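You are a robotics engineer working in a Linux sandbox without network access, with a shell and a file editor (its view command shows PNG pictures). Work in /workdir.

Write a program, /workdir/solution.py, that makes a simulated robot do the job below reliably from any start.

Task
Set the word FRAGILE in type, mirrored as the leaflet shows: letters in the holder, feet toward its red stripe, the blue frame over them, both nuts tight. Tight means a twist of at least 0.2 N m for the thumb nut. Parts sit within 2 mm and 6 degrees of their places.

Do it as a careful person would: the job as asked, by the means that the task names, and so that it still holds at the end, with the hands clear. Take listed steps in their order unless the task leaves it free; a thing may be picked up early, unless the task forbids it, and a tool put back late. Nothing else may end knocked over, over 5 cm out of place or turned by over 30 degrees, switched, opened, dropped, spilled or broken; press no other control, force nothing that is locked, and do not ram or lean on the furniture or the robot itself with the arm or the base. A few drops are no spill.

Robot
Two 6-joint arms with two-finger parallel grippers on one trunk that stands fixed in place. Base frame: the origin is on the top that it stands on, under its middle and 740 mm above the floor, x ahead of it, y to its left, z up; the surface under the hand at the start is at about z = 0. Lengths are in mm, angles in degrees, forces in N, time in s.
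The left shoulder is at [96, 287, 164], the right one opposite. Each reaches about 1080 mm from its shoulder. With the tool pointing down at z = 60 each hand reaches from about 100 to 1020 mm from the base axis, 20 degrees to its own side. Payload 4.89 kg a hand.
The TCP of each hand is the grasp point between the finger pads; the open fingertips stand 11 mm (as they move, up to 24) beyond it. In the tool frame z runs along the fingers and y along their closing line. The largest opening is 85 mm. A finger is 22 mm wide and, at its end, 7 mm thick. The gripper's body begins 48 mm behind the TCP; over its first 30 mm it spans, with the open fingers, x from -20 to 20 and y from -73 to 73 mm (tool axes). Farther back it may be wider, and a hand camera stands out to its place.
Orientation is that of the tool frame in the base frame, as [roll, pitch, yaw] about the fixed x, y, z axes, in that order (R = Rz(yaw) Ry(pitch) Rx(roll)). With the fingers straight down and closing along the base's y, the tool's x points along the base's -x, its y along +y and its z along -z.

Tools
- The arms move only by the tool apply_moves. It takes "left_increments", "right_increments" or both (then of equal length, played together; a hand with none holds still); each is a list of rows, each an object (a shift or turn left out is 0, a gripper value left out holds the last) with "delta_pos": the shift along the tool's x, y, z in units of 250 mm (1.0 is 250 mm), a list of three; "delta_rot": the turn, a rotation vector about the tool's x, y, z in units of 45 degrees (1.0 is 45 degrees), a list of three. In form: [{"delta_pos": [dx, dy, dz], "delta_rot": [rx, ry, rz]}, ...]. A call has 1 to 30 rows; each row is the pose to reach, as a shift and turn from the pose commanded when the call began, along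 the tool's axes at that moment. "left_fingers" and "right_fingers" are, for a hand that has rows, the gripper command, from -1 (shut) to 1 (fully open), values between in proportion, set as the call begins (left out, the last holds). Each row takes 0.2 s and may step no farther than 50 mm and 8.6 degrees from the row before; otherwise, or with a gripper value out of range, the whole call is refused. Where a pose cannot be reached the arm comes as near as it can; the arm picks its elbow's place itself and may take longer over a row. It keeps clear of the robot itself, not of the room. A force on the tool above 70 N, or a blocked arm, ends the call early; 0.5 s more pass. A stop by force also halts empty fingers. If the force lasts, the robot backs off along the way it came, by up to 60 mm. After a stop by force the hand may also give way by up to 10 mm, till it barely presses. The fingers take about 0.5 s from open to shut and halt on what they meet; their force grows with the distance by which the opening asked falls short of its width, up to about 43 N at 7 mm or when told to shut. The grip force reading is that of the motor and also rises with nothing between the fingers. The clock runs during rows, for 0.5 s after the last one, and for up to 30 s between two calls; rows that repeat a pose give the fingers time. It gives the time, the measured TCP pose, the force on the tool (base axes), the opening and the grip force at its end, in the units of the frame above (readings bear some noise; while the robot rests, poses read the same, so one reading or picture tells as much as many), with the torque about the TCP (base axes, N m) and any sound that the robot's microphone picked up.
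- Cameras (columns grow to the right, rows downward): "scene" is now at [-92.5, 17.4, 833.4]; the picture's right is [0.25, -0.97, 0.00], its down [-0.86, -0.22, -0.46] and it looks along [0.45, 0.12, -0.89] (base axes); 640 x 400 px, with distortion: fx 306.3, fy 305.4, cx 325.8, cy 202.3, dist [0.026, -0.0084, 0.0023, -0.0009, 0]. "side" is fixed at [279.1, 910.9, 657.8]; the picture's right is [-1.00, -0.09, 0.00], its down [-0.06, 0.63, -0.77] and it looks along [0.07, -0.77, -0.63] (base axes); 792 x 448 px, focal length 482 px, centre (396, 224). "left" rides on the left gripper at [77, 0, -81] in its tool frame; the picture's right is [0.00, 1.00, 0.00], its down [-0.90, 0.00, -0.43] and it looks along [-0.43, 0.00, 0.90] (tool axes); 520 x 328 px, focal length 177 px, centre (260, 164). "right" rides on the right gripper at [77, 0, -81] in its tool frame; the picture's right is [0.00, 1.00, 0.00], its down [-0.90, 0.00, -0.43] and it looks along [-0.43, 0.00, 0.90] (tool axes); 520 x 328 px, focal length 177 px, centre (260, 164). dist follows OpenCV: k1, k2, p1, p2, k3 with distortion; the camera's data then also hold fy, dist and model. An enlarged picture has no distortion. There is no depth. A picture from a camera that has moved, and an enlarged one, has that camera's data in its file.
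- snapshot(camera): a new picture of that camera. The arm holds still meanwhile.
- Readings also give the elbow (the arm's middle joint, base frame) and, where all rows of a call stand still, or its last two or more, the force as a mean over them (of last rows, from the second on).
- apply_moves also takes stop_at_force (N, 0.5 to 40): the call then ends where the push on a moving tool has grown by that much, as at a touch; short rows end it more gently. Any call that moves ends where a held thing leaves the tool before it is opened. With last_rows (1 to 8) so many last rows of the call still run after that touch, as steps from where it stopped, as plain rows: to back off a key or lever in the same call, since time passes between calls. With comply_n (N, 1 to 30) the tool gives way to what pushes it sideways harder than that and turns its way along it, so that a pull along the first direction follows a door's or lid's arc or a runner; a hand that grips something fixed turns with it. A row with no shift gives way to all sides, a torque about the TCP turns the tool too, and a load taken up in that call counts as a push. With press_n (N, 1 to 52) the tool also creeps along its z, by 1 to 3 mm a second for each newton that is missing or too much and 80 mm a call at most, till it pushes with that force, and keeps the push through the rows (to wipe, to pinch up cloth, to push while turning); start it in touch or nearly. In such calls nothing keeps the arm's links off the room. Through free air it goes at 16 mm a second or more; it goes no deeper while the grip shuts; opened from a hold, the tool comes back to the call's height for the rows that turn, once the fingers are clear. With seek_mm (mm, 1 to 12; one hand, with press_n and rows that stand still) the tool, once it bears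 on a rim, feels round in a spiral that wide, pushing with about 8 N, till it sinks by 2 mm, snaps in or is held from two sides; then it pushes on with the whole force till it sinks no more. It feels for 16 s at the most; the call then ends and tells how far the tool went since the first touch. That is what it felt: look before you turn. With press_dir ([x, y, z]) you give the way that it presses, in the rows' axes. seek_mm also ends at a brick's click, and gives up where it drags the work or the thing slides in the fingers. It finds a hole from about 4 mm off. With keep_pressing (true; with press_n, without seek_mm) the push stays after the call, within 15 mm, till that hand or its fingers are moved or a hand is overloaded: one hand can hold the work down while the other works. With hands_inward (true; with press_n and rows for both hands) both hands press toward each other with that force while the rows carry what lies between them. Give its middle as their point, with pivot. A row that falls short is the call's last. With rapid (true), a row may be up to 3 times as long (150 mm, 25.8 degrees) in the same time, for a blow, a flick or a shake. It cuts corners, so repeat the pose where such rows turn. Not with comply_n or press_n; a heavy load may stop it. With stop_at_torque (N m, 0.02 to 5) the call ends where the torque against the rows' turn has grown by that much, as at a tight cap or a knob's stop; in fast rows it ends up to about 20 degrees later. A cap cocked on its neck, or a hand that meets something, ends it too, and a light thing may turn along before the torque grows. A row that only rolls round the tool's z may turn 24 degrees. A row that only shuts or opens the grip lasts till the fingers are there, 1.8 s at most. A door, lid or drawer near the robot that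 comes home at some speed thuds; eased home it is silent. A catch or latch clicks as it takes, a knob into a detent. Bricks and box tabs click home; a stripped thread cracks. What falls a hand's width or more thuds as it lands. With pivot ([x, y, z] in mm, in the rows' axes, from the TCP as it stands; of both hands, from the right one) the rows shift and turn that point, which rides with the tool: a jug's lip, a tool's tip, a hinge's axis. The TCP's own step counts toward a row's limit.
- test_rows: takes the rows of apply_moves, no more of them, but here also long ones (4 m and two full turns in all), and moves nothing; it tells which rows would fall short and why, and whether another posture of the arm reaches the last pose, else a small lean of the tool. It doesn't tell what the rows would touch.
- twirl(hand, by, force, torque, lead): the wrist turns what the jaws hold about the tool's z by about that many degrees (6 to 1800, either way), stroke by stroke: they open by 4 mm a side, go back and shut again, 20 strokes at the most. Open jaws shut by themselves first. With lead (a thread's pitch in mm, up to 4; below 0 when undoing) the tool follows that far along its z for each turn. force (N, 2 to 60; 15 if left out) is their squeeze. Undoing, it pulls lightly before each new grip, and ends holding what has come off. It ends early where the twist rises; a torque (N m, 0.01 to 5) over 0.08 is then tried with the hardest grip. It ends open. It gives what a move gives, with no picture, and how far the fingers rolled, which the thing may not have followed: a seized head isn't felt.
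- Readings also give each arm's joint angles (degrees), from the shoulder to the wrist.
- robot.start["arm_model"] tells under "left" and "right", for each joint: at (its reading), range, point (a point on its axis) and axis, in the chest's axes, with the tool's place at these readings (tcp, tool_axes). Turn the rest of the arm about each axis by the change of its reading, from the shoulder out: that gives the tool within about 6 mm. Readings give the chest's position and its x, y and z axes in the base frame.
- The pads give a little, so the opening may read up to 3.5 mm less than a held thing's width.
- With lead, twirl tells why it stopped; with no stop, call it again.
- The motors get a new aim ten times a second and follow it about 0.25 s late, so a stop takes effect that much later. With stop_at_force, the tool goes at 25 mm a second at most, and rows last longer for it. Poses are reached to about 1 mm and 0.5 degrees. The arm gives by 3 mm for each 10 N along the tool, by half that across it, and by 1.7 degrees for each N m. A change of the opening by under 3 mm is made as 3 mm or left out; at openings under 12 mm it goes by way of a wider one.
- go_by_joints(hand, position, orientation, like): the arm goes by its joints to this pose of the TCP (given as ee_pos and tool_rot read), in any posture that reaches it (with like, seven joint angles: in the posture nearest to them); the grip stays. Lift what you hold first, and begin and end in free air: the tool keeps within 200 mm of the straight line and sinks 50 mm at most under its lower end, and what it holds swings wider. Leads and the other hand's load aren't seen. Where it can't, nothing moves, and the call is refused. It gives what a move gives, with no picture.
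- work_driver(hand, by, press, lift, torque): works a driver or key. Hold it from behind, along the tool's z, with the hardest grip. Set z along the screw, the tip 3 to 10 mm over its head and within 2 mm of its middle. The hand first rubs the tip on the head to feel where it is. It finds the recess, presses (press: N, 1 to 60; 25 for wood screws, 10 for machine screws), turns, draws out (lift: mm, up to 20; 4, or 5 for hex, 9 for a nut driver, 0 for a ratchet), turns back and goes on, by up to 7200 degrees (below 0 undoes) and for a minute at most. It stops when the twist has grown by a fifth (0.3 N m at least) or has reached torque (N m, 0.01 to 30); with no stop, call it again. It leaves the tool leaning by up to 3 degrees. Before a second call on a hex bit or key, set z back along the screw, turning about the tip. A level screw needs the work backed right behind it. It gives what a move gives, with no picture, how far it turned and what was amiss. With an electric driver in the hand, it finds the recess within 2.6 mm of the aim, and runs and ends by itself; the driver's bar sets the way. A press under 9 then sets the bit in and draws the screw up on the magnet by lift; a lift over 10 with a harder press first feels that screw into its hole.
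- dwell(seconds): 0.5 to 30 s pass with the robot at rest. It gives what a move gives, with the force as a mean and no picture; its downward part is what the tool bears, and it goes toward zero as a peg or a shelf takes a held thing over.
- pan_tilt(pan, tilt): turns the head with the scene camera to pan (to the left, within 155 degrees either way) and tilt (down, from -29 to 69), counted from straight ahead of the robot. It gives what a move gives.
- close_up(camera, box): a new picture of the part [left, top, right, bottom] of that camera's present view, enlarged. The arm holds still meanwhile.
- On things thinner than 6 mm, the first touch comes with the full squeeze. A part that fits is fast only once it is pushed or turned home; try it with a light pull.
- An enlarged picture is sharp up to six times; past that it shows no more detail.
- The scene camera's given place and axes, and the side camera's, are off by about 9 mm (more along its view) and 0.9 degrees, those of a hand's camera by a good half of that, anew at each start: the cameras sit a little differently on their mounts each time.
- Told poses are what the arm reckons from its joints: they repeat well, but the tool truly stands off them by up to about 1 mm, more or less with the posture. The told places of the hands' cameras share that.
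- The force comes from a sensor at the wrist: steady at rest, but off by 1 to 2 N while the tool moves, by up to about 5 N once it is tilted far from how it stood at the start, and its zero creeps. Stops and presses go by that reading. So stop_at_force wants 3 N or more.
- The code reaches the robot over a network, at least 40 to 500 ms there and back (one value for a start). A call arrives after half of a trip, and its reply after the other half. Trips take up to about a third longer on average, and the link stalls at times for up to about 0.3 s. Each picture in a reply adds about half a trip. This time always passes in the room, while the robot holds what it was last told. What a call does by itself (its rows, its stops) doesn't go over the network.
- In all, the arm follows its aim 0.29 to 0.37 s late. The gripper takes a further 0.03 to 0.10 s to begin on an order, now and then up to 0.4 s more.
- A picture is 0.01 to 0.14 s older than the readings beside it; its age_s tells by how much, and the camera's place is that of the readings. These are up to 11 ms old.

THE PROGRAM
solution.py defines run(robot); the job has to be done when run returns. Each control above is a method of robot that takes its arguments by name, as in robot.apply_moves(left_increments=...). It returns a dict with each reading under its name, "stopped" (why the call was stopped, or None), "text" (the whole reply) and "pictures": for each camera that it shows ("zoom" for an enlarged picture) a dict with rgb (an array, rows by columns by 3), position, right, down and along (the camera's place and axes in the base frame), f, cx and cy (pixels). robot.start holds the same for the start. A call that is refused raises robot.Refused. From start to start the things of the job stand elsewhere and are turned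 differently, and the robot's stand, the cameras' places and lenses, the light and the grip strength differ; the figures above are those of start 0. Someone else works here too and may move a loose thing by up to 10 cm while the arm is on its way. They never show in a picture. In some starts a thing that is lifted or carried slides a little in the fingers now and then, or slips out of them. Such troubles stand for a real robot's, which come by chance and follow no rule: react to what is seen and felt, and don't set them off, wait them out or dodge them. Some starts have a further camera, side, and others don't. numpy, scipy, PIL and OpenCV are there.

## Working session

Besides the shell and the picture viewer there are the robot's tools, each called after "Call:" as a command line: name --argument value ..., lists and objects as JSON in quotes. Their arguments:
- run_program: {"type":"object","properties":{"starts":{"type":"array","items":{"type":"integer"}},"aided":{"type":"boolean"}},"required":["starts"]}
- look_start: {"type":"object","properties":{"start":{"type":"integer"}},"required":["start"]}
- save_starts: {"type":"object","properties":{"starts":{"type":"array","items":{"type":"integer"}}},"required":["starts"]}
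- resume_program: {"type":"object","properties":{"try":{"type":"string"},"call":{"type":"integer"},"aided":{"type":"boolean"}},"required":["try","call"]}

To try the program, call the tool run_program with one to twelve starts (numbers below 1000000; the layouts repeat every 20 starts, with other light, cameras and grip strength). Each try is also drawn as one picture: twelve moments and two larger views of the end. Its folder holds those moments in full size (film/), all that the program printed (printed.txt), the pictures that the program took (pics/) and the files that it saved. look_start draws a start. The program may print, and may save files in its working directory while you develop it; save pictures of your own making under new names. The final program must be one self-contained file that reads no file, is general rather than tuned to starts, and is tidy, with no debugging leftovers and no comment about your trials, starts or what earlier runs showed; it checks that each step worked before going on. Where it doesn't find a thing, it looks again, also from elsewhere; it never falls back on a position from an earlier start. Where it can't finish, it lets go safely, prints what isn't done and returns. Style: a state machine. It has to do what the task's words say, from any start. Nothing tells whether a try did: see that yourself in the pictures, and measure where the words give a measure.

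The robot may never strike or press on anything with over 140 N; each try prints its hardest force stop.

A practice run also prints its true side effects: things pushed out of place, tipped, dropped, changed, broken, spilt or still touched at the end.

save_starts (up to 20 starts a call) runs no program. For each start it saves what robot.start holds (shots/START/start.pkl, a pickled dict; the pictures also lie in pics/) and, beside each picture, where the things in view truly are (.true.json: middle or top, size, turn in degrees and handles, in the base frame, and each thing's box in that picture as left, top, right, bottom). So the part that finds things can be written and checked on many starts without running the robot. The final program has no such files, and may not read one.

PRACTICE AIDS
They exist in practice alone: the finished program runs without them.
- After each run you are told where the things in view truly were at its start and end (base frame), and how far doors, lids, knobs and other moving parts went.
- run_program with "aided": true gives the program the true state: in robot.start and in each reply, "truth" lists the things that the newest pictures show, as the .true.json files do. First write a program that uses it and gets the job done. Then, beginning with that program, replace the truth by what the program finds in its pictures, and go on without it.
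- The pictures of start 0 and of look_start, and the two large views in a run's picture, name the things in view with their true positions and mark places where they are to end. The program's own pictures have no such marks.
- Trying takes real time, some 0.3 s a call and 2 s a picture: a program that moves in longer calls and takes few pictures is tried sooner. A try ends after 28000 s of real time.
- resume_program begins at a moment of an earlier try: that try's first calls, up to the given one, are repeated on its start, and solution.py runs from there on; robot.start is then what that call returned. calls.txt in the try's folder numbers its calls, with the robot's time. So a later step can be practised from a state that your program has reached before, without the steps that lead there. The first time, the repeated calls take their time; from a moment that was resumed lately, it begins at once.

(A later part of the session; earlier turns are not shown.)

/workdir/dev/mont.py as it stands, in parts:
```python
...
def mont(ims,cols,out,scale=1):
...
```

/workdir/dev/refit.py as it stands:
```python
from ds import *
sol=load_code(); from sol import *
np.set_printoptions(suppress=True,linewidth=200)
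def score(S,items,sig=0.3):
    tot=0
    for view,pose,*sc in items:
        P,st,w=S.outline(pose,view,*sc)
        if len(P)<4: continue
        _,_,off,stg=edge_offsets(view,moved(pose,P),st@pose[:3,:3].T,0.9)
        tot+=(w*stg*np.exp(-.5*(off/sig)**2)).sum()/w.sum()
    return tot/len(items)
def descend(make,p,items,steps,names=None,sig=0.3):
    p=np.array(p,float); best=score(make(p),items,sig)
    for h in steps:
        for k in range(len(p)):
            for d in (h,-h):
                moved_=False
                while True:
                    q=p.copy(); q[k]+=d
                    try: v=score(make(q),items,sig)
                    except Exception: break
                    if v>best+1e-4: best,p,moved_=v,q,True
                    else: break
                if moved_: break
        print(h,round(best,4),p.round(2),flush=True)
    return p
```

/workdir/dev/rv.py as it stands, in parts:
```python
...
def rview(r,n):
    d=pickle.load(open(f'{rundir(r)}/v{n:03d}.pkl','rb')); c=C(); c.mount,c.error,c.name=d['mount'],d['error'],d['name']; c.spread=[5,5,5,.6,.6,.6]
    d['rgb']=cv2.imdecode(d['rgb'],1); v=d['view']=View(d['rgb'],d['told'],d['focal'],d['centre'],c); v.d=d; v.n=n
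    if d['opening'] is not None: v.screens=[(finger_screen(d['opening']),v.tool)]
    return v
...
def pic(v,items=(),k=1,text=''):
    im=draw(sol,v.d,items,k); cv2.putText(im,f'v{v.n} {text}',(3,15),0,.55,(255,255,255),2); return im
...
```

```bash
cd /workdir; cat dev/parts/50_arm.py dev/parts/20_camera.py
```

```text
# ---------------------------------------------------------------- the arms

UPPER_ARM, FOREARM, WRIST_LINK, WRIST_OFFSET, HAND_LENGTH = 425.0, 392.0, 100.0, 134.0, 242.0
OPEN = 85.0
SAFE_HEIGHT = 360.0
HEIGHTS = (0, 115, 150, 210, 290, SAFE_HEIGHT)    # at which the hand may travel
FINGER = ((0, 8, 7), (4, 11, 7), (9, 11, 9), (16, 12, 13), (26, 12, 16), (38, 14, 22), (50, 20, 34), (62, 20, 40))
HAND = [(0, y, -66, 24) for y in (-48, -24, 0, 24, 48)] + [(0, 0, z, 46) for z in (-105, -145, -190)] + [
    (82, 0, -96, 34), (-42, 0, -105, 28)]


def hand_balls(opening):
    """The hand as balls (x, y, z, radius) in the tool frame."""
    fingers = [(x * wide, side * (opening / 2 + y * thick), finger_reach(opening) - back, 0)
               for back, wide, thick in FINGER for x in (-1, 0, 1) for y in (0, 0.5, 1) for side in (-1, 1)]
    return np.array(fingers + HAND, float)


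class Room:
    """Obstacles as rounded boxes: (pose, half sizes, radius)."""

    def __init__(self, blocks):
        back = inv(np.array([pose for pose, _, _ in blocks]))
        self.turns, self.shifts = back[:, :3, :3], back[:, :3, 3:]
        self.halves = np.array([half for _, half, _ in blocks], float)[..., None]
        self.radii = np.array([radius for _, _, radius in blocks], float)[:, None]

    def clearance(self, balls):
        out = np.abs(self.turns @ balls[:, :3].T + self.shifts) - self.halves
        distance = np.sqrt((np.maximum(out, 0) ** 2).sum(1)) + np.minimum(out.max(1), 0)
        return (distance - self.radii - balls[:, 3]).min()


class Link:
    """The robot and its latest readings."""

    def __init__(self, robot):
        self.robot, self.reading = robot, robot.start

    def call(self, control, **arguments):
        self.reading = getattr(self.robot, control)(**arguments)
        return self.reading['stopped']


class Arm:
    def __init__(self, link, name):
        self.link, self.name = link, name
        self.side = 1 if name == 'right' else -1
        start = link.robot.start
        self.shoulder = np.add(start['arm_model'][name]['point'][0], start['chest position'])
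        self.aim = self.pose
        self.parking = self.tucked(-150 * self.side)
        self.camera = Camera(link.robot, name, lambda: self.pose, (5, 5, 5, 0.6, 0.6, 0.6))

    @property
    def pose(self):
        pose = shift(*self.link.reading[self.name + '_ee_pos'])
        pose[:3, :3] = Rotation.from_euler('xyz', self.link.reading[self.name + '_tool_rot'], degrees=True).as_matrix()
        return pose

    @property
    def opening(self):
        return self.link.reading[self.name + '_width']

    @property
    def force(self):
        return np.array(self.link.reading[self.name + '_wrist_force'])

    @property
    def parked(self):
        return gap(self.aim, self.parking)[0] < 20

    def plane(self, place, along):
        """The wrist's centre, the heading of the arm's plane and the direction of the wrist link in it."""
        wrist = place - HAND_LENGTH * along
        x, y, _ = wrist - self.shoulder
        heading = np.degrees(np.arctan2(y, x) - self.side * np.arcsin(min(WRIST_OFFSET / np.hypot(x, y), 1)))
        return wrist, heading, unit(cross(along, level(heading + 90)))

    def roll(self, pose):
        """The angle of the last joint."""
        link = self.plane(pose[:3, 3], pose[:3, 2])[2]
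        return np.degrees(np.arctan2(link @ pose[:3, 1], -link @ pose[:3, 0]))

    def rolled(self, place, along, roll):
        return axes(-self.plane(place, along)[2], along, place) @ turn(Z, roll)

    def tucked(self, heading):
        """A high pose near the arm's base, in which it can swing round freely."""
        place = self.shoulder + 380 * level(heading) + self.side * WRIST_OFFSET * level(heading + 90)
        return self.rolled(np.r_[place[:2], SAFE_HEIGHT], -Z, 0)

    def posture(self, pose):
        """The wrist's centre, heading, the forearm's end in the arm's plane and its distance from the shoulder."""
        wrist, heading, link = self.plane(pose[:3, 3], pose[:3, 2])
        end = wrist - WRIST_LINK * link - self.side * WRIST_OFFSET * level(heading + 90)
        return wrist, heading, end, length(end - self.shoulder)

    def strain(self, pose):
        """How awkward a pose is for this arm; infinite where it is out of reach."""
        _, heading, end, stretch = self.posture(pose)
        lean, roll = angle(pose[:3, 2], -Z), abs(self.roll(pose))
        behind = (end - self.shoulder) @ level(heading) < 20
        if behind or not 162 < stretch < 800 or lean > 66 or roll > 169 or abs(heading) > 165:
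            return np.inf
        return (lean / 30) ** 2 + max(0, 215 - stretch) / 25 + max(0, stretch - 740) / 30 + max(0, roll - 150) / 20

    def link_balls(self, pose):
        """Wrist and forearm, and the upper arm, as balls in the base frame."""
        wrist, heading, end, stretch = self.posture(pose)
        along, aside = (end - self.shoulder) / stretch, level(heading + 90)
        run = np.clip((stretch ** 2 + UPPER_ARM ** 2 - FOREARM ** 2) / (2 * stretch), 0, UPPER_ARM)
        elbow = self.shoulder + run * along + np.sqrt(UPPER_ARM ** 2 - run ** 2) * cross(along, aside)
        offset = self.side * WRIST_OFFSET * aside
        lower = np.vstack([wrist, end + offset, np.linspace(end, elbow, 7)])
        upper = np.linspace(self.shoulder, elbow, 7) + offset
        return np.c_[lower, np.full(9, 55)], np.c_[upper, np.full(7, 66)]

    def balls(self, pose, hand):
        return np.vstack([np.c_[moved(pose, hand[:, :3]), hand[:, 3]], self.link_balls(pose)[0]])

    def path(self, start, end, arc=False, step=45.0):
        """Poses for rows from one pose to another, straight or round the arm's base, within the wrist's range."""
        rolls = self.roll(start), self.roll(end)
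        polar = [np.log(complex(*(pose[:3, 3] - self.shoulder)[:2])) for pose in (start, end)]
        steady = gap(start, end)[1] < 20 and abs(rolls[1] - rolls[0]) < 90 and not arc
        rotation = untwist(inv(start) @ end) * [0, 0, 0, 1, 1, 1]

        def at(share):
            between = start + share * (end - start)
            place = between[:3, 3]
            if steady:
                return shift(*(place - start[:3, 3])) @ start @ twist(share * rotation)
            if arc:
                spot = np.exp(polar[0] + share * (polar[1] - polar[0]))
                place[:2] = self.shoulder[:2] + [spot.real, spot.imag]
            return self.rolled(place, unit(between[:3, 2]), rolls[0] + share * (rolls[1] - rolls[0]))

        shares = np.linspace(0, 1, 2 if steady else 17)
        samples = [at(share) for share in shares]
        rows = np.cumsum([0] + [max(*np.divide(gap(a, b), (step, 7.6)), 1e-6) for a, b in zip(samples, samples[1:])])
        count = int(np.ceil(rows[-1]))
        return [at(share) for share in np.interp(np.arange(1, count + 1) / count * rows[-1], rows, shares)]

    def legs(self, corners, arcs=()):
        return [self.path(a, b, k in arcs) for k, (a, b) in enumerate(zip(corners, corners[1:])) if max(gap(a, b)) > 0.01]

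    def high_road(self, start, end, height=SAFE_HEIGHT):
        """Legs that rise, draw the hand in, swing it round and reach out again."""
        start_in, end_in = (self.tucked(self.side * min(self.side * self.posture(pose)[1], 30)) for pose in (start, end))
        return self.legs([start, raised(start, height), start_in, end_in, raised(end, height), end], [2])

    def routes(self, start, end, room, hand):
        """Clear ways between two poses, each a list of legs: straight and curved, as low as may be, then the high road."""
        ends = [(pose[:3, 3], room.clearance(self.balls(pose, hand)) - 1) for pose in (start, end)]

        def clear(pose):
            margin = min(12, *(least + 0.1 * length(pose[:3, 3] - place) for place, least in ends))
            return room.clearance(self.balls(pose, hand)) >= margin

        def passable(legs):
            poses = [start] + sum(legs, [])
            halves = [shift(*(b - a)[:3, 3] / 2) @ a for a, b in zip(poses, poses[1:])]
            return all(np.isfinite(self.strain(pose)) for pose in poses[3:]) and all(map(clear, poses + halves))

        bends = [[], [1]] if all(self.side * self.posture(pose)[1] > -100 for pose in (start, end)) else []
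        for height in HEIGHTS:
            for arcs in list(bends):
                legs = self.legs([start, raised(start, height), raised(end, height), end], arcs)
                if passable(legs):
                    bends.remove(arcs)
                    yield legs
        yield from itertools.islice(filter(passable, (self.high_road(start, end, h) for h in HEIGHTS[2:])), 1)

    def rows(self, poses):
        rows, rotation = [], np.zeros(3)
        for pose in poses:
            step = untwist(inv(self.aim) @ pose)
            rotation = min((step[3:], step[3:] - 360 * unit(step[3:])), key=lambda way: length(way - rotation))
            rows.append({'delta_pos': (step[:3] / 250).tolist(), 'delta_rot': (rotation / 45).tolist()})
        return {self.name + '_increments': rows}

    def can_follow(self, legs):
        """Asks the robot whether it gets through these legs without meeting itself."""
        stride = sum(map(len, legs)) // (29 - len(legs)) + 1
        poses = [pose for leg in legs for pose in leg[::-stride][::-1]]
        try:
            return not poses or 'every row is in reach' in self.link.robot.test_rows(**self.rows(poses))['text']
        except self.link.robot.Refused:
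            return False

    def settle(self, aim):
        """Keeps track of the commanded pose, from which the rows count and which the readings only round."""
        step = untwist(inv(aim) @ self.pose)
        step[:3] *= 1 if length(step[:3]) > 1.3 else 0.3
        step[3:] *= 1 if length(step[3:]) > 0.8 else 0.3
        self.aim = aim @ twist(step)

    def play(self, poses, **options):
        """Plays the poses as rows; gives the reason if the robot stopped early."""
        for first in range(0, len(poses), 20):
            part = poses[first:first + 20]
            stopped = self.link.call('apply_moves', **self.rows(part), **options)
            self.settle(part[-1])
            if stopped or gap(self.pose, part[-1])[0] > 15:
                return stopped or 'it fell short'
        return None

    def follow(self, legs):
        for leg in legs:
            stopped = self.play(leg)
            if stopped:
                raise Setback(f'the {self.name} arm stopped: {stopped}')

    def go(self, pose, step=45.0):
        self.follow([self.path(self.aim, pose, step=step)])

    def feel(self, pose, step, force):
        """Moves toward a pose till the hand meets something; tells whether it did."""
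        return bool(self.play(self.path(self.aim, pose, step=step), stop_at_force=force))

    def set_fingers(self, opening):
        if abs(opening - self.opening) > 2:
            self.play([self.aim] * 3, **{self.name + '_fingers': opening / 42.5 - 1})

    def resting_torque(self, count):
        """The mean of so many readings of the torque about the vertical, once the hand has come to rest."""
        torques = []
        for _ in range(count + 1):
            self.link.call('dwell', seconds=0.5)
            torques.append(self.link.reading[self.name + '_moment'][2])
        return np.mean(torques[1:])

    def look(self, point, zoom):
        view = self.camera.look(point, zoom)
        view.screens = [(finger_screen(self.opening), view.tool)]
        return view

    def viewpoints(self, target, distance, side=None):
        """Poses from which the camera sees a target, the best first: from above, or from the side given."""
        options = []
        for yaw, lean, off_axis in itertools.product(range(0, 360, 15), (0, -20, 20), (15, 26, 40)):
            pose = axes(level(yaw), -Z, (0, 0, 0)) @ turn(Y, lean)
            sight = pose[:3, :3] @ turn(Y, -off_axis)[:3, 2]
            pose[:3, 3] = target - distance * sight - moved(pose, self.camera.mount[:3, 3])
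            cost = self.strain(pose) + abs(self.roll(pose) - self.roll(self.aim)) / 300 + abs(off_axis - 18) / 15
            options.append((cost + (0 if side is None else angle(-sight, side) / 8), pose))
        return sorted((option for option in options if np.isfinite(option[0])), key=lambda option: option[0])


# ---------------------------------------------------------------- cameras

def camera_pose(picture):
    return axes(np.asarray(picture['right']), unit(np.asarray(picture['along'])), picture['position'])


class Camera:
    """A camera that rides on something; `error` is how it truly sits against the place that it tells."""

    def __init__(self, robot, name, carrier, spread):
        self.robot, self.name, self.carrier, self.spread = robot, name, carrier, spread
        picture = robot.snapshot(camera=name)['pictures'][name]
        self.size = np.array(picture['rgb'].shape[1::-1], float)
        self.focal, self.centre = picture['f'], np.array([picture['cx'], picture['cy']])
        self.mount = inv(carrier()) @ camera_pose(picture)
        self.error, self.calibrated = np.eye(4), False

    def pixels(self, points):
        local = moved(inv(self.carrier() @ self.mount @ self.error), points)
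        return self.centre + self.focal * local[..., :2] / np.maximum(local[..., 2:], 1)

    def enlarge(self, pixel, zoom):
        size = self.size / np.clip(zoom, 1.01, 6)
        corner = np.clip(pixel - size / 2, 0, self.size - size - 0.01)
        reply = self.robot.close_up(camera=self.name, box=np.r_[corner, corner + size].tolist())
        picture = reply['pictures']['zoom']
        return View(picture['rgb'], camera_pose(picture), picture['f'], (picture['cx'], picture['cy']), self)

    def look(self, point, zoom):
        return self.enlarge(self.pixels(point), zoom)


class View:
    """A picture without distortion and the pose of its camera (x right, y down, z along the view)."""

    def __init__(self, rgb, told, focal, centre, camera):
        self.told, self.focal, self.centre, self.camera = told, focal, np.asarray(centre), camera
        self.size = np.array(rgb.shape[1::-1])
        self.screens = []    # shapes, with their poses, that hide what lies behind them
        self.tones = np.log(cv2.GaussianBlur(rgb.astype(np.float32), (0, 0), 0.7) + 6)

    @property
    def pose(self):
        return self.told @ self.camera.error

    @property
    def tool(self):
        return self.told @ inv(self.camera.mount)

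    @property
    def eye(self):
        return self.pose[:3, 3]

    def pixels(self, points):
        local = moved(inv(self.pose), points)
        return self.centre + self.focal * local[..., :2] / np.maximum(local[..., 2:], 1)

    def margin(self, points):
        """How far inside the picture the points lie, in pixels."""
        return (self.size / 2 - np.abs(self.pixels(points) - self.size / 2)).min(-1)

    def shows(self, points, screens=()):
        shown = self.margin(points) > 3
        for shape, pose in [*self.screens, *screens]:
            shown &= shape.strike(moved(inv(pose), self.eye), moved(inv(pose), points))[0] > 1
        return shown

    def sample(self, points):
        """Logarithmic colours seen at a grid of points."""
        where = (self.pixels(points) - 0.5).astype(np.float32)
        return cv2.remap(self.tones, where, None, cv2.INTER_LINEAR, borderMode=cv2.BORDER_REPLICATE)

    def bluish(self):
        """This view with nothing left in it but what is blue."""
        red, green, blue = np.moveaxis(np.exp(self.tones), 2, 0)
        view = copy.copy(self)
        view.tones = np.dstack([np.log(np.maximum(np.minimum(blue - 1.3 * red, blue - 1.1 * green), 0) + 12)] * 3)
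        return view

    def onto(self, points, height):
        """Where the lines of sight through the points meet this height."""
        eye = self.eye
        return eye + (points - eye) * (height - eye[2]) / (points[..., 2:] - eye[2])


def grid(xs, ys, z=0.0):
    """Points with x along the first index and y along the second."""
    return np.stack(np.broadcast_arrays(np.asarray(xs, float)[:, None], np.asarray(ys, float)[None], z), -1)
```

```bash
cd /workdir; cat dev/parts/30_shapes.py dev/parts/34_overview.py
```

```text
# ---------------------------------------------------------------- shapes

BRONZE, BRASS, STEEL, STUD, DIVIDER, BLUE, BLACK = range(7)
CREASES = np.array([0.6, 0.4, 0.5, 0.0, 0.2, 0.5, 0.0])    # how well an edge shows between two faces of one stuff

PITCH, FLOOR, PAD_TOP, STUD_PLACE, STUD_TOP = 24.0, 14.0, 23.0, 123.0, 40.0
PLATE_TOP, LETTER_HEIGHT, FRAME_HEIGHT, NUT_HEIGHT, BOARD_HEIGHT = 33.0, 36.0, 8.0, 13.0, 6.0
FRAME_TOP = PAD_TOP + FRAME_HEIGHT


def oblong(x0, x1, y0, y1):
    return [(x0, y0), (x1, y0), (x1, y1), (x0, y1)]


def ring(radius, x=0.0, sides=12):
    return [radius * level(360 * k / sides)[:2] + (x, 0) for k in range(sides)]


def prism(outline, bottom, top, stuff):
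    return np.array([(x, y, z) for z in (bottom, top) for x, y in outline], float), stuff


class Shape:
    """Convex solids, each given as (corners, stuff), with points along their edges."""

    def __init__(self, solids, spacing=2.0):
        self.solids = solids
        self.corners = np.vstack([corners for corners, _ in solids])
        self.middle = (self.corners.min(0) + self.corners.max(0)) / 2
        self.stuffs = np.array([stuff for _, stuff in solids])
        faces, samples = [], []
        for corners, _ in solids:
            planes = np.unique(np.round(ConvexHull(corners).equations, 5), axis=0)
            faces.append(planes)
            on = (np.abs(corners @ planes[:, :3].T + planes[:, 3]) < 0.01).astype(int)
            for a, b in corners[np.argwhere(np.triu(on @ on.T, 1) >= 2)]:
                count = int(round(length(b - a) / spacing + 0.15))
                samples += [np.r_[a + (b - a) * (k + 0.5) / count, (b - a) / count] for k in range(count)]
        self.planes = np.array([np.resize(planes, (max(map(len, faces)), 4)) for planes in faces])
        self.points, self.steps = np.hsplit(np.array(samples), 2)

    def boxes(self, pose, radius=0.0):
        """Its solids as blocks for a Room."""
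        return [(pose @ shift(*(corners.max(0) + corners.min(0)) / 2), np.ptp(corners, axis=0) / 2, radius)
                for corners, stuff in self.solids if stuff not in (BLACK, DIVIDER)]

    def placed(self, pose):
        return [(moved(pose, corners), stuff) for corners, stuff in self.solids]

    def strike(self, eye, targets):
        """Where rays from the eye through the targets first meet it: share of the way, stuff and normal."""
        normals = self.planes[..., :3].astype(np.float32)
        rate = ((targets - eye).astype(np.float32) @ normals.reshape(-1, 3).T).reshape(-1, *normals.shape[:2])
        share = -(normals @ eye + self.planes[..., 3]).astype(np.float32) / np.where(rate == 0, 1e-9, rate)
        entries = np.where(rate < 0, share, 0)
        entry = entries.max(2)
        entry[(entry > np.where(rate < 0, 9, share).min(2)) | (entry <= 0)] = 9
        rays, solid = np.arange(len(targets)), entry.argmin(1)
        share = entry[rays, solid]
        return share, np.where(share < 9, self.stuffs[solid], -1), normals[solid, entries[rays, solid].argmax(1)]

    def outline(self, pose, view, screens=()):
        """Edge points that show in the view, their steps along the edge, and their weights."""
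        eye = moved(inv(pose), view.eye)
        inside = view.shows(moved(pose, self.points), screens)
        points, steps = self.points[inside], self.steps[inside]
        aside = np.cross(steps, unit(points - eye))
        (near, stuff, normal), (near2, stuff2, normal2) = (
            self.strike(eye, points + side * unit(aside)) for side in (-0.12, 0.12))
        distance = length(points - eye)
        crease = ((normal * normal2).sum(1) < 0.8) | (np.abs(near - near2) * distance > 3)
        weights = np.where(stuff != stuff2, 1, crease * CREASES[stuff]) * length(aside)
        weights *= np.abs(np.minimum(near, near2) - 1) * distance < 1.2
        return points[weights > 0.1], steps[weights > 0.1], weights[weights > 0.1]


STEM, MIDDLE_STEM = oblong(4, 8, -10, 10), oblong(-2, 2, -10, 10)
TOP_BAR, MIDDLE_BAR, FOOT_BAR = oblong(-8, 8, 6, 10), oblong(-5, 8, -2, 2), oblong(-8, 8, -10, -6)
BOWL = [oblong(-4, 8, 6, 10), oblong(-4, 8, -2, 2), [(-4, 10), (-8, 7), (-8, 1), (-4, -2)]]
GLYPHS = {    # mirrored, as they stand on the type
    'F': [STEM, TOP_BAR, MIDDLE_BAR],
    'R': [STEM, *BOWL, [(-4.2, -2), (-0.3, -2), (-4, -10), (-8, -10)]],
    'A': [[(-8, -10), (-2, 10), (2, 10), (-4, -10)], [(8, -10), (2, 10), (-2, 10), (4, -10)], oblong(-4, 4, -6, -2)],
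    'G': [oblong(-7, 4, 6, 10), [(4, 10), (8, 6.5), (8, -6.5), (4, -10)], oblong(-4, 4, -10, -6),
          [(-4, -10), (-8, -7), (-8, 1), (-4, 1)], oblong(-5, 0, -2.2, 1)],
    'I': [MIDDLE_STEM],
    'L': [STEM, FOOT_BAR],
    'E': [STEM, TOP_BAR, MIDDLE_BAR, FOOT_BAR],
    'P': [STEM, *BOWL],
    'T': [MIDDLE_STEM, TOP_BAR],
}
TYPE_BODY = [prism(oblong(-10.3, 10.3, -17.7, 17.7), 0, 8, BRONZE), prism(oblong(-10.3, 10.3, -12.4, 12.4), 8, 31, BRONZE),
             prism(oblong(-9.5, 9.5, -11.6, 11.6), 31, PLATE_TOP, BRASS)]
SHAPES = {name: Shape(TYPE_BODY + [prism(stroke, PLATE_TOP, LETTER_HEIGHT, BLACK) for stroke in strokes])
          for name, strokes in GLYPHS.items()}
SHAPES['letter'] = Shape(TYPE_BODY)
SHAPES['nut'] = Shape([prism(ring(13), 4, NUT_HEIGHT, BRASS), prism(ring(7), 0, 4, BRASS),
                       prism(ring(3.2), -0.05, NUT_HEIGHT + 0.05, BLACK)])


def frame_solids():
    """The frame: x runs along it, and its window is bevelled underneath."""
    def section(inner, outer):
        return (outer, 0), (outer, FRAME_HEIGHT), (inner, FRAME_HEIGHT), (inner, 1), (inner + 1.5, 0)

    solids = []
    for s in (-1, 1):
        solids.append((np.array([(x, s * y, z) for x in (-136, 136) for y, z in section(13.5, 23.9)]), BLUE))
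        solids.append((np.array([(s * x, y, z) for y in (-18, 18) for x, z in section(84.9, 136)]), BLUE))
        solids.append(prism(ring(3.8, s * STUD_PLACE), -0.05, FRAME_HEIGHT + 0.05, BLACK))
    return solids


def stud_solid(x, bottom, sides):
    sections = ((3, bottom), (3, STUD_TOP - 1), (2.1, STUD_TOP))
    return np.array([(*spot, z) for radius, z in sections for spot in ring(radius, x, sides)]), STUD


def holder_solids():
    """The holder: x runs along it and its red stripe is on the side toward -y."""
    solids = [prism(oblong(-139.1, 139.1, -26.9, 26.9), 0, FLOOR, STEEL)]
    for s in (-1, 1):
        solids.append(prism(oblong(s * 111.2, s * 134.5, -21.8, 21.8), FLOOR, PAD_TOP, STEEL))
        rail = ((18.25, FLOOR), (25.4, FLOOR), (25.4, 21.3), (19.3, 21.3), (18.25, 18.3))
        solids.append((np.array([(x, s * y, z) for x in (-83.9, 83.9) for y, z in rail]), STEEL))
        solids.append(stud_solid(s * STUD_PLACE, PAD_TOP, 8))
    for k in range(len(WORD) + 1):
        roof = ((-1.2, FLOOR), (1.2, FLOOR), (1.2, 17.4), (0, 20.3), (-1.2, 17.4))
        solids.append((np.array([((k - 3.5) * PITCH + x, y, z) for y in (-19, 19) for x, z in roof]), DIVIDER))
    return solids


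SHAPES['frame'] = Shape(frame_solids(), 3.0)
SHAPES['holder'] = Shape(holder_solids(), 3.5)
SHAPES['stud'] = Shape([(stud_solid(0, FRAME_TOP, 12)[0] - FRAME_TOP * Z, STUD)], 0.8)    # as it stands out of the frame


def finger_reach(opening):
    """How far the fingertips stand beyond the TCP."""
    return 11.1 + 0.96 * (np.sqrt(57.15 ** 2 - (opening / 2 - 4.9) ** 2) - 43.04)


def finger_pads(opening):
    """The two pads in the tool frame."""
    tip = finger_reach(opening)
    face = [(s * x, tip - back) for s in (-1, 1) for x, back in ((11.1, 37.5), (11.1, 3.7), (8, 0))]
    return Shape([(np.array([(x, s * (opening / 2 + y), z) for x, z in face for y in layer]), stuff)
                  for s in (-1, 1) for layer, stuff in (((0.1, 1.3), BLACK), ((1.3, 6.4), STEEL))], 1.5)


def finger_screen(opening):
    """All of the hand that its camera sees, drawn generously, in the tool frame."""
    tip, half = finger_reach(opening), opening / 2
    pad = [(11.7, half - 0.4, half + 7, tip + 0.5), (11.7, half - 0.4, half + 12, tip - 12),
           (11.7, half - 0.4, half + 16, tip - 39)]
    links = [(20, half + 3, half + 13, tip - 38), (20, half - 1, half + 36, tip - 46), (20, 0, 73, -75)]
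    return Shape([(np.array([(x * wide, s * y, z) for wide, *ys, z in sections for x in (-1, 1) for y in ys]), BLACK)
                  for s in (-1, 1) for sections in (pad, links)], 9)


# ---------------------------------------------------------------- the table from above

class Overview:
    """Views laid side by side onto the table top, sorted by colour."""
    STEP = 2.0
    POINTS = grid(np.arange(-40, 720, STEP), np.arange(-560, 680, STEP))

    def __init__(self, views):
        self.views = views
        margins = np.array([view.margin(self.POINTS[::4, ::4]) for view in views]).repeat(4, 1).repeat(4, 2)
        self.source, seen = margins.argmax(0), margins.max(0) > 8
        tones = np.zeros(self.POINTS.shape, np.float32)
        for k, view in enumerate(views):
            own = self.source == k
            for box in ndimage.find_objects(own.astype(int)):
                tones[box][own[box]] = view.sample(self.POINTS[box])[own[box]]
        red, green, blue = np.moveaxis(cv2.GaussianBlur(tones, (0, 0), 0.8), 2, 0)
        table = seen & (red - green < np.percentile((red - green)[seen], 45))
        warmth, yellow = (tint - np.median(tint[table]) for tint in (red - green, green - blue))
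        self.blue = seen & (yellow < -0.33) & (warmth < 0.05)
        self.warm = seen & (warmth > 0.1) & (warmth + yellow > 0.22)
        self.pale = seen & (warmth > 0.08) & ~self.warm
        self.table = seen & (np.abs(warmth) <= 0.08) & (np.abs(yellow) < 0.15)
        shade = cv2.morphologyEx(np.where(seen, blue, 0), cv2.MORPH_BLACKHAT, self.disc(64))
        self.spots = np.minimum(shade, 1.2) * cv2.dilate(np.uint8(self.warm), self.disc(10))

    def disc(self, width):
        return cv2.getStructuringElement(cv2.MORPH_ELLIPSE, (int(width / self.STEP) | 1,) * 2)

    def opened(self, mask, width):
        return cv2.morphologyEx(np.uint8(mask), cv2.MORPH_OPEN, np.ones((int(width / self.STEP) | 1,) * 2)) > 0

    def cell(self, points):
        cells = np.round((np.asarray(points)[..., :2] - self.POINTS[0, 0, :2]) / self.STEP).astype(int)
        return tuple(np.moveaxis(np.clip(cells, 0, np.array(self.source.shape) - 1), -1, 0))

    def view_of(self, point):
        return self.views[self.source[self.cell(point)]]

    def covered(self, corners, grow):
        """The part of the table that a convex thing hides."""
        feet = self.view_of(corners.mean(0)).onto(corners, 0)
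        hull = cv2.convexHull(np.int32((feet[:, :2] - self.POINTS[0, 0, :2])[:, ::-1] / self.STEP))
        return cv2.dilate(cv2.fillConvexPoly(np.zeros(self.source.shape, np.uint8), hull, 1), self.disc(2 * grow)) > 0

    def candidates(self, hidden):
        """Places where a small part may lie, the likeliest first."""
        blots = cv2.morphologyEx(self.spots * ~hidden, cv2.MORPH_OPEN, self.disc(10))
        strength = cv2.GaussianBlur(blots, (0, 0), 9 / self.STEP)
        peaks = (strength == cv2.dilate(strength, self.disc(24))) & (strength > 0.12)
        return self.POINTS[peaks][np.argsort(-strength[peaks])]

    def best_place(self, mask, boxes, yaws, height):
        """Where weighted boxes (weight, x0, x1, y0, y1) gather the most of a mask: the score and the pose."""
        step, side = 4.0, 380
        middle = self.POINTS.mean((0, 1))
        coarse = cv2.blur(np.float32(mask), (3, 3))
        best = -np.inf, None
        for yaw in yaws:
            corner = shift(*middle) @ turn(Z, yaw) @ shift(-step * side / 2, -step * side / 2)
            onto = np.c_[corner[:2, :2] * step, corner[:2, 3] - self.POINTS[0, 0, :2]][::-1, [1, 0, 2]] / self.STEP
            turned = cv2.warpAffine(coarse, onto, (side, side), flags=cv2.INTER_LINEAR | cv2.WARP_INVERSE_MAP)
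            score = sum(weight * np.roll(cv2.blur(turned, (round((y1 - y0) / step) | 1, round((x1 - x0) / step) | 1)),
                                         (-round((x0 + x1) / 2 / step), -round((y0 + y1) / 2 / step)), (0, 1))
                        for weight, x0, x1, y0, y1 in boxes)
            if score.max() > best[0]:
                best = score.max(), corner @ shift(*step * np.array(np.unravel_index(score.argmax(), score.shape)))
        score, pose = best
        pose[:2, 3] = self.view_of(pose[:3, 3]).onto(pose[:3, 3], height)[:2]
        return score, pose

    def bar(self, mask, half_length, half_width, height):
        """The place of a long thing that lies free."""
        boxes = [(1, -half_length, half_length, -half_width, half_width)]
        for s in (-1, 1):
            boxes.append((-0.35, -half_length, half_length, *sorted((s * (half_width + 6), s * (half_width + 26)))))
            boxes.append((-0.1, *sorted((s * (half_length + 2), s * (half_length + 18))), -half_width, half_width))
        return self.best_place(mask, boxes, range(0, 180, 3), height)

    def leaflet(self):
        """The middle of the leaflet's foot, with x pointing behind it."""
        boxes = [(1, 0, 40, -205, 205), (-0.8, -36, -4, -205, 205), (-0.15, 0, 40, 225, 255), (-0.15, 0, 40, -255, -225)]
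        return self.best_place(self.pale, boxes, range(-40, 41, 2), 0)
```

```bash
cd /workdir; ls runs | tail -30; cat dev/lg.sh; cat dev/rv.py; cat dev/t39.py; cat dev/t17.py; cat dev/sub.py
```

```text
016_start116
017_start120
017_start123
018_start140
018_start141
018_start142
018_start150
019_start160
019_start163
019_start164
019_start169
020_start160
021_start160
022_start160
023_start160
024_start161
024_start162
024_start165
024_start168
024_start170
024_start172
024_start173
024_start175
025_start181
025_start182
025_start188
025_start190
025_start192
025_start193
025_start195
#!/bin/bash
# lg.sh run from to : compact log
f=$(ls -d /workdir/runs/*$1 | tail -1)/log.txt
grep -v 'recognise.*None' $f | awk -v a=$2 -v b=$3 '$1>=a && $1<=b' | grep -v -e 'call apply_moves.*as much as was asked' -e "${4:-zzzz}" | sed 's/; the commanded.*//; s/ \[0\.[0-9]s\]//; s/,//g; s/  */ /g' | cut -c1-165
# views of a logged run
from refit import *
import sys
class C: pass
def rundir(r): return sorted(glob.glob(f'/workdir/runs/*{r}'))[-1]
def rview(r,n):
    d=pickle.load(open(f'{rundir(r)}/v{n:03d}.pkl','rb')); c=C(); c.mount,c.error,c.name=d['mount'],d['error'],d['name']; c.spread=[5,5,5,.6,.6,.6]
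    d['rgb']=cv2.imdecode(d['rgb'],1); v=d['view']=View(d['rgb'],d['told'],d['focal'],d['centre'],c); v.d=d; v.n=n
    if d['opening'] is not None: v.screens=[(finger_screen(d['opening']),v.tool)]
    return v
def rbench(r,n):
    """bench at the last state entered before view n"""
    S=[s for s in pickle.load(open(f'{rundir(r)}/states.pkl','rb')) if s[1]<n][-1]; b=S[2]; B=Bench()
    B.holder,B.leaflet,B.risers,B.bare=b['holder'],b['leaflet'],b['risers'],b['bare']; B.loose=[Sighting(k,p,1,1) for k,p in b['loose']]
    B.boards=([s[2].get('boards') for s in pickle.load(open(f'{rundir(r)}/states.pkl','rb')) if s[1]<n and s[2].get('boards') is not None] or [np.zeros((1,3))])[-1]
    for l,p in b['fitted'].items(): B.record(l,p)
    B.grip,B.label,B.state=S[3],S[4],S[0]
    return B
def P(T): return np.r_[T[:3, 3].round(1), round(np.degrees(np.arctan2(T[1, 0], T[0, 0])), 1), round(angle(T[:3, 2], Z), 1)].tolist()
def pic(v,items=(),k=1,text=''):
    im=draw(sol,v.d,items,k); cv2.putText(im,f'v{v.n} {text}',(3,15),0,.55,(255,255,255),2); return im
if __name__=='__main__':
    mont([pic(rview(sys.argv[1],int(n))) for n in sys.argv[2:]],3,'/tmp/v/a.png')
# frame pose from two views, against truth
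from rv import *
import re
def truthpose(v):
    t=[t for t in v.d['truth'] if t['name']=='clamp frame']; return t and (t[0]['centre'],t[0]['yaw'],t[0]['tilt'],t[0]['foot_top_z'])
for r,ns in (('181',(95,96)),('181',(97,95)),('188',(115,116)),('188',(116,115)),('182',(114,115)),('182',(115,114)),('190',(118,117))):
    r='025_start'+r; vs=[rview(r,n) for n in ns]; B=rbench(r,ns[0])
    hv=[v for v in (rview(r,n) for n in range(min(ns)-24,min(ns))) if v.camera.name=='scene']
    O=Overview(hv); hid=B.find_leaflet(O); score,pose=O.bar(O.blue&~hid,136,24,22)
    s=Sighting('frame',shift(z=18)@pose,0,0); t=time.time()
    a=refit(s,vs[:1],25); b=a and refit(a,vs,6)
    f=lambda x:x and (x.middle.round(1).tolist(),P(x.pose)[3:],round(moved(x.pose,SHAPES['frame'].corners)[:,2].min(),1),round(float(x.share),2))
    print(r[-3:],f'{score:.2f}',s.middle.round(),'\n  1',f(a),'\n  2',f(b),'\n  T',truthpose(vs[0]),f'{time.time()-t:.1f}')
print([t for t in vs[0].d['truth'] if 'board' in t['name']])
# offline planner test
from refit import *
import sys
from multiprocessing import Pool
R=pickle.load(open('data/benches.pkl','rb'))
def arms():
    out=[]
    for n in('left','right'):
        a=Arm.__new__(Arm); a.name=n; a.side=1 if n=='right' else -1; a.shoulder=np.array([60.,-420*a.side,164]); a.parking=a.tucked(-150*a.side); a.aim=a.parking; out.append(a)
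    return out
def one(s):
    r=R[s]; B=Bench(); B.holder,B.leaflet,B.risers,B.bare=r['holder'],r['leaflet'],r['risers'],r['bare']; B.loose=[Sighting(k,p,1,1) for k,p in r['loose']]
    B.boards=np.zeros((1,3)); A=arms(); P=Planner(B,A); out=[]
    while B.wanted and len(out)<20:
        t=time.time(); p=P.best([x for x in B.loose if B.needs(x)])
        if p is None: out.append(f'NONE {B.wanted}'); break
        a=p.arm
        for o in A:
            if o is not a: o.aim=o.parking
        r1=next(a.routes(a.aim,p.standoff,P.room(a,CLUTTER),hand_balls(p.faces.width+SLACK)),None)
        r2=next(a.routes(p.over(p.part.pose),p.over(p.goal),P.room(a,CLUTTER,without=p.part),p.balls()),None)
        a.aim=p.over(p.goal)
        n=lambda r:'X' if r is None else sum(map(len,r))
        out.append(f"{p.part.kind}{a.name[0]}"+('' if p.label else f"[stage lean {angle(p.grasp[:3,2],-Z):.0f}>{angle((p.goal@p.grip)[:3,2],-Z):.0f} tilt>{angle(p.goal[:3,2],Z):.0f} w{p.faces.width:.0f} at {p.goal[:2,3].round()}]")+f"({p.cost:.0f},{n(r1)},{n(r2)},{time.time()-t:.0f}s)")
        if p.label: B.replace(p.part,None); B.record(p.label,inv(B.holder)@p.goal)
        else: B.replace(p.part,replace(p.part,pose=p.goal))
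    return f'{s} '+' '.join(out)
if __name__=="__main__":
 S=[int(a) for a in sys.argv[1:]] or list(R)
 print("\n".join(Pool(2).map(one,S)))
def sub(f,a,b,n=1):
    s=open('/workdir/dev/parts/'+f).read(); assert s.count(a)>=1,(f,a); assert n==0 or s.count(a)==n,(f,a,s.count(a)); open('/workdir/dev/parts/'+f,'w').write(s.replace(a,b))
def between(f,a,b,new):
    s=open('/workdir/dev/parts/'+f).read(); i=s.index(a); j=s.index(b,i) if b else len(s); open('/workdir/dev/parts/'+f,'w').write(s[:i]+new+s[j:])
```

```bash
cd /workdir/dev; export OMP_NUM_THREADS=1; python t39.py; rm -f /tmp/v/a.png; python - <<'E'
from rv import *
ims=[]
for r,ns in (('181',(95,96)),('188',(115,116)),('182',(114,115)),('190',(117,118))):
    for n in ns: ims.append(pic(rview('025_start'+r,n),text=r))
mont(ims,3,'/tmp/v/a.png')
E
```

```text
181 0.57 [359. -14.  22.] 
  1 ([362.1, -14.0, 18.5], [109.8, 31.7], np.float64(-0.9), 0.79) 
  2 ([362.3, -15.2, 18.8], [109.8, 32.0], np.float64(-0.5), 0.72) 
  T ([362.0, -14.0, 19.0], -70.0, 31, [0.0, 38.0]) 1.3
181 0.57 [359. -14.  22.] 
  1 ([362.2, -15.5, 18.5], [109.8, 31.5], np.float64(-0.3), 0.74) 
  2 ([362.0, -14.0, 18.9], [109.8, 31.6], np.float64(-0.3), 0.76) 
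  T ([362.0, -14.0, 19.0], -70.0, 31, [0.0, 38.0]) 1.3
188 0.41 [334.  -5.  22.] 
  1 ([324.9, 4.5, 46.1], [70.3, 23.8], np.float64(5.3), 0.79) 
  2 ([323.7, 4.3, 47.1], [70.6, 25.1], np.float64(4.9), 0.76) 
  T ([324.0, 4.0, 48.0], 70.0, 24, [6.0, 89.0]) 1.3
188 0.41 [334.  -5.  22.] 
  1 ([323.2, 4.2, 46.1], [70.7, 25.0], np.float64(4.5), 0.78) 
  2 ([324.0, 4.3, 47.1], [70.7, 25.1], np.float64(4.9), 0.68) 
  T ([324.0, 4.0, 48.0], 70.0, 24, [6.0, 89.0]) 0.3
182 0.54 [313.  -4.  22.] 
  1 ([298.1, 2.1, 53.2], [84.2, 0.5], np.float64(48.9), 0.84) 
  2 ([297.3, 2.7, 54.0], [84.1, 0.3], np.float64(49.8), 0.72) 
  T ([298.0, 2.0, 54.0], 84.0, 0, [50.0, 58.0]) 1.3
182 0.54 [313.  -4.  22.] 
  1 ([317.2, 3.3, 43.5], [80.1, 46.6], np.float64(1.3), 0.46) 
  2 ([302.8, 9.8, 46.3], [83.7, 3.6], np.float64(38.6), 0.59) 
  T ([298.0, 2.0, 54.0], 84.0, 0, [50.0, 58.0]) 2.2
190 0.58 [365. -54.  22.] 
  1 ([372.8, -54.8, 2.5], [2.4, 1.0], np.float64(-2.2), 0.8) 
  2 ([373.1, -55.1, 2.8], [2.5, 1.0], np.float64(-2.0), 0.83) 
  T ([373.0, -56.0, 4.0], 2.0, 0, [0.0, 8.0]) 1.3
[{'name': 'clamp board', 'centre': [386.0, -170.0, 9.0], 'size': [170.0, 300.0, 18.0], 'yaw': -90.0, 'tilt': 0, 'foot_top_z': [0.0, 18.0]}]
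```

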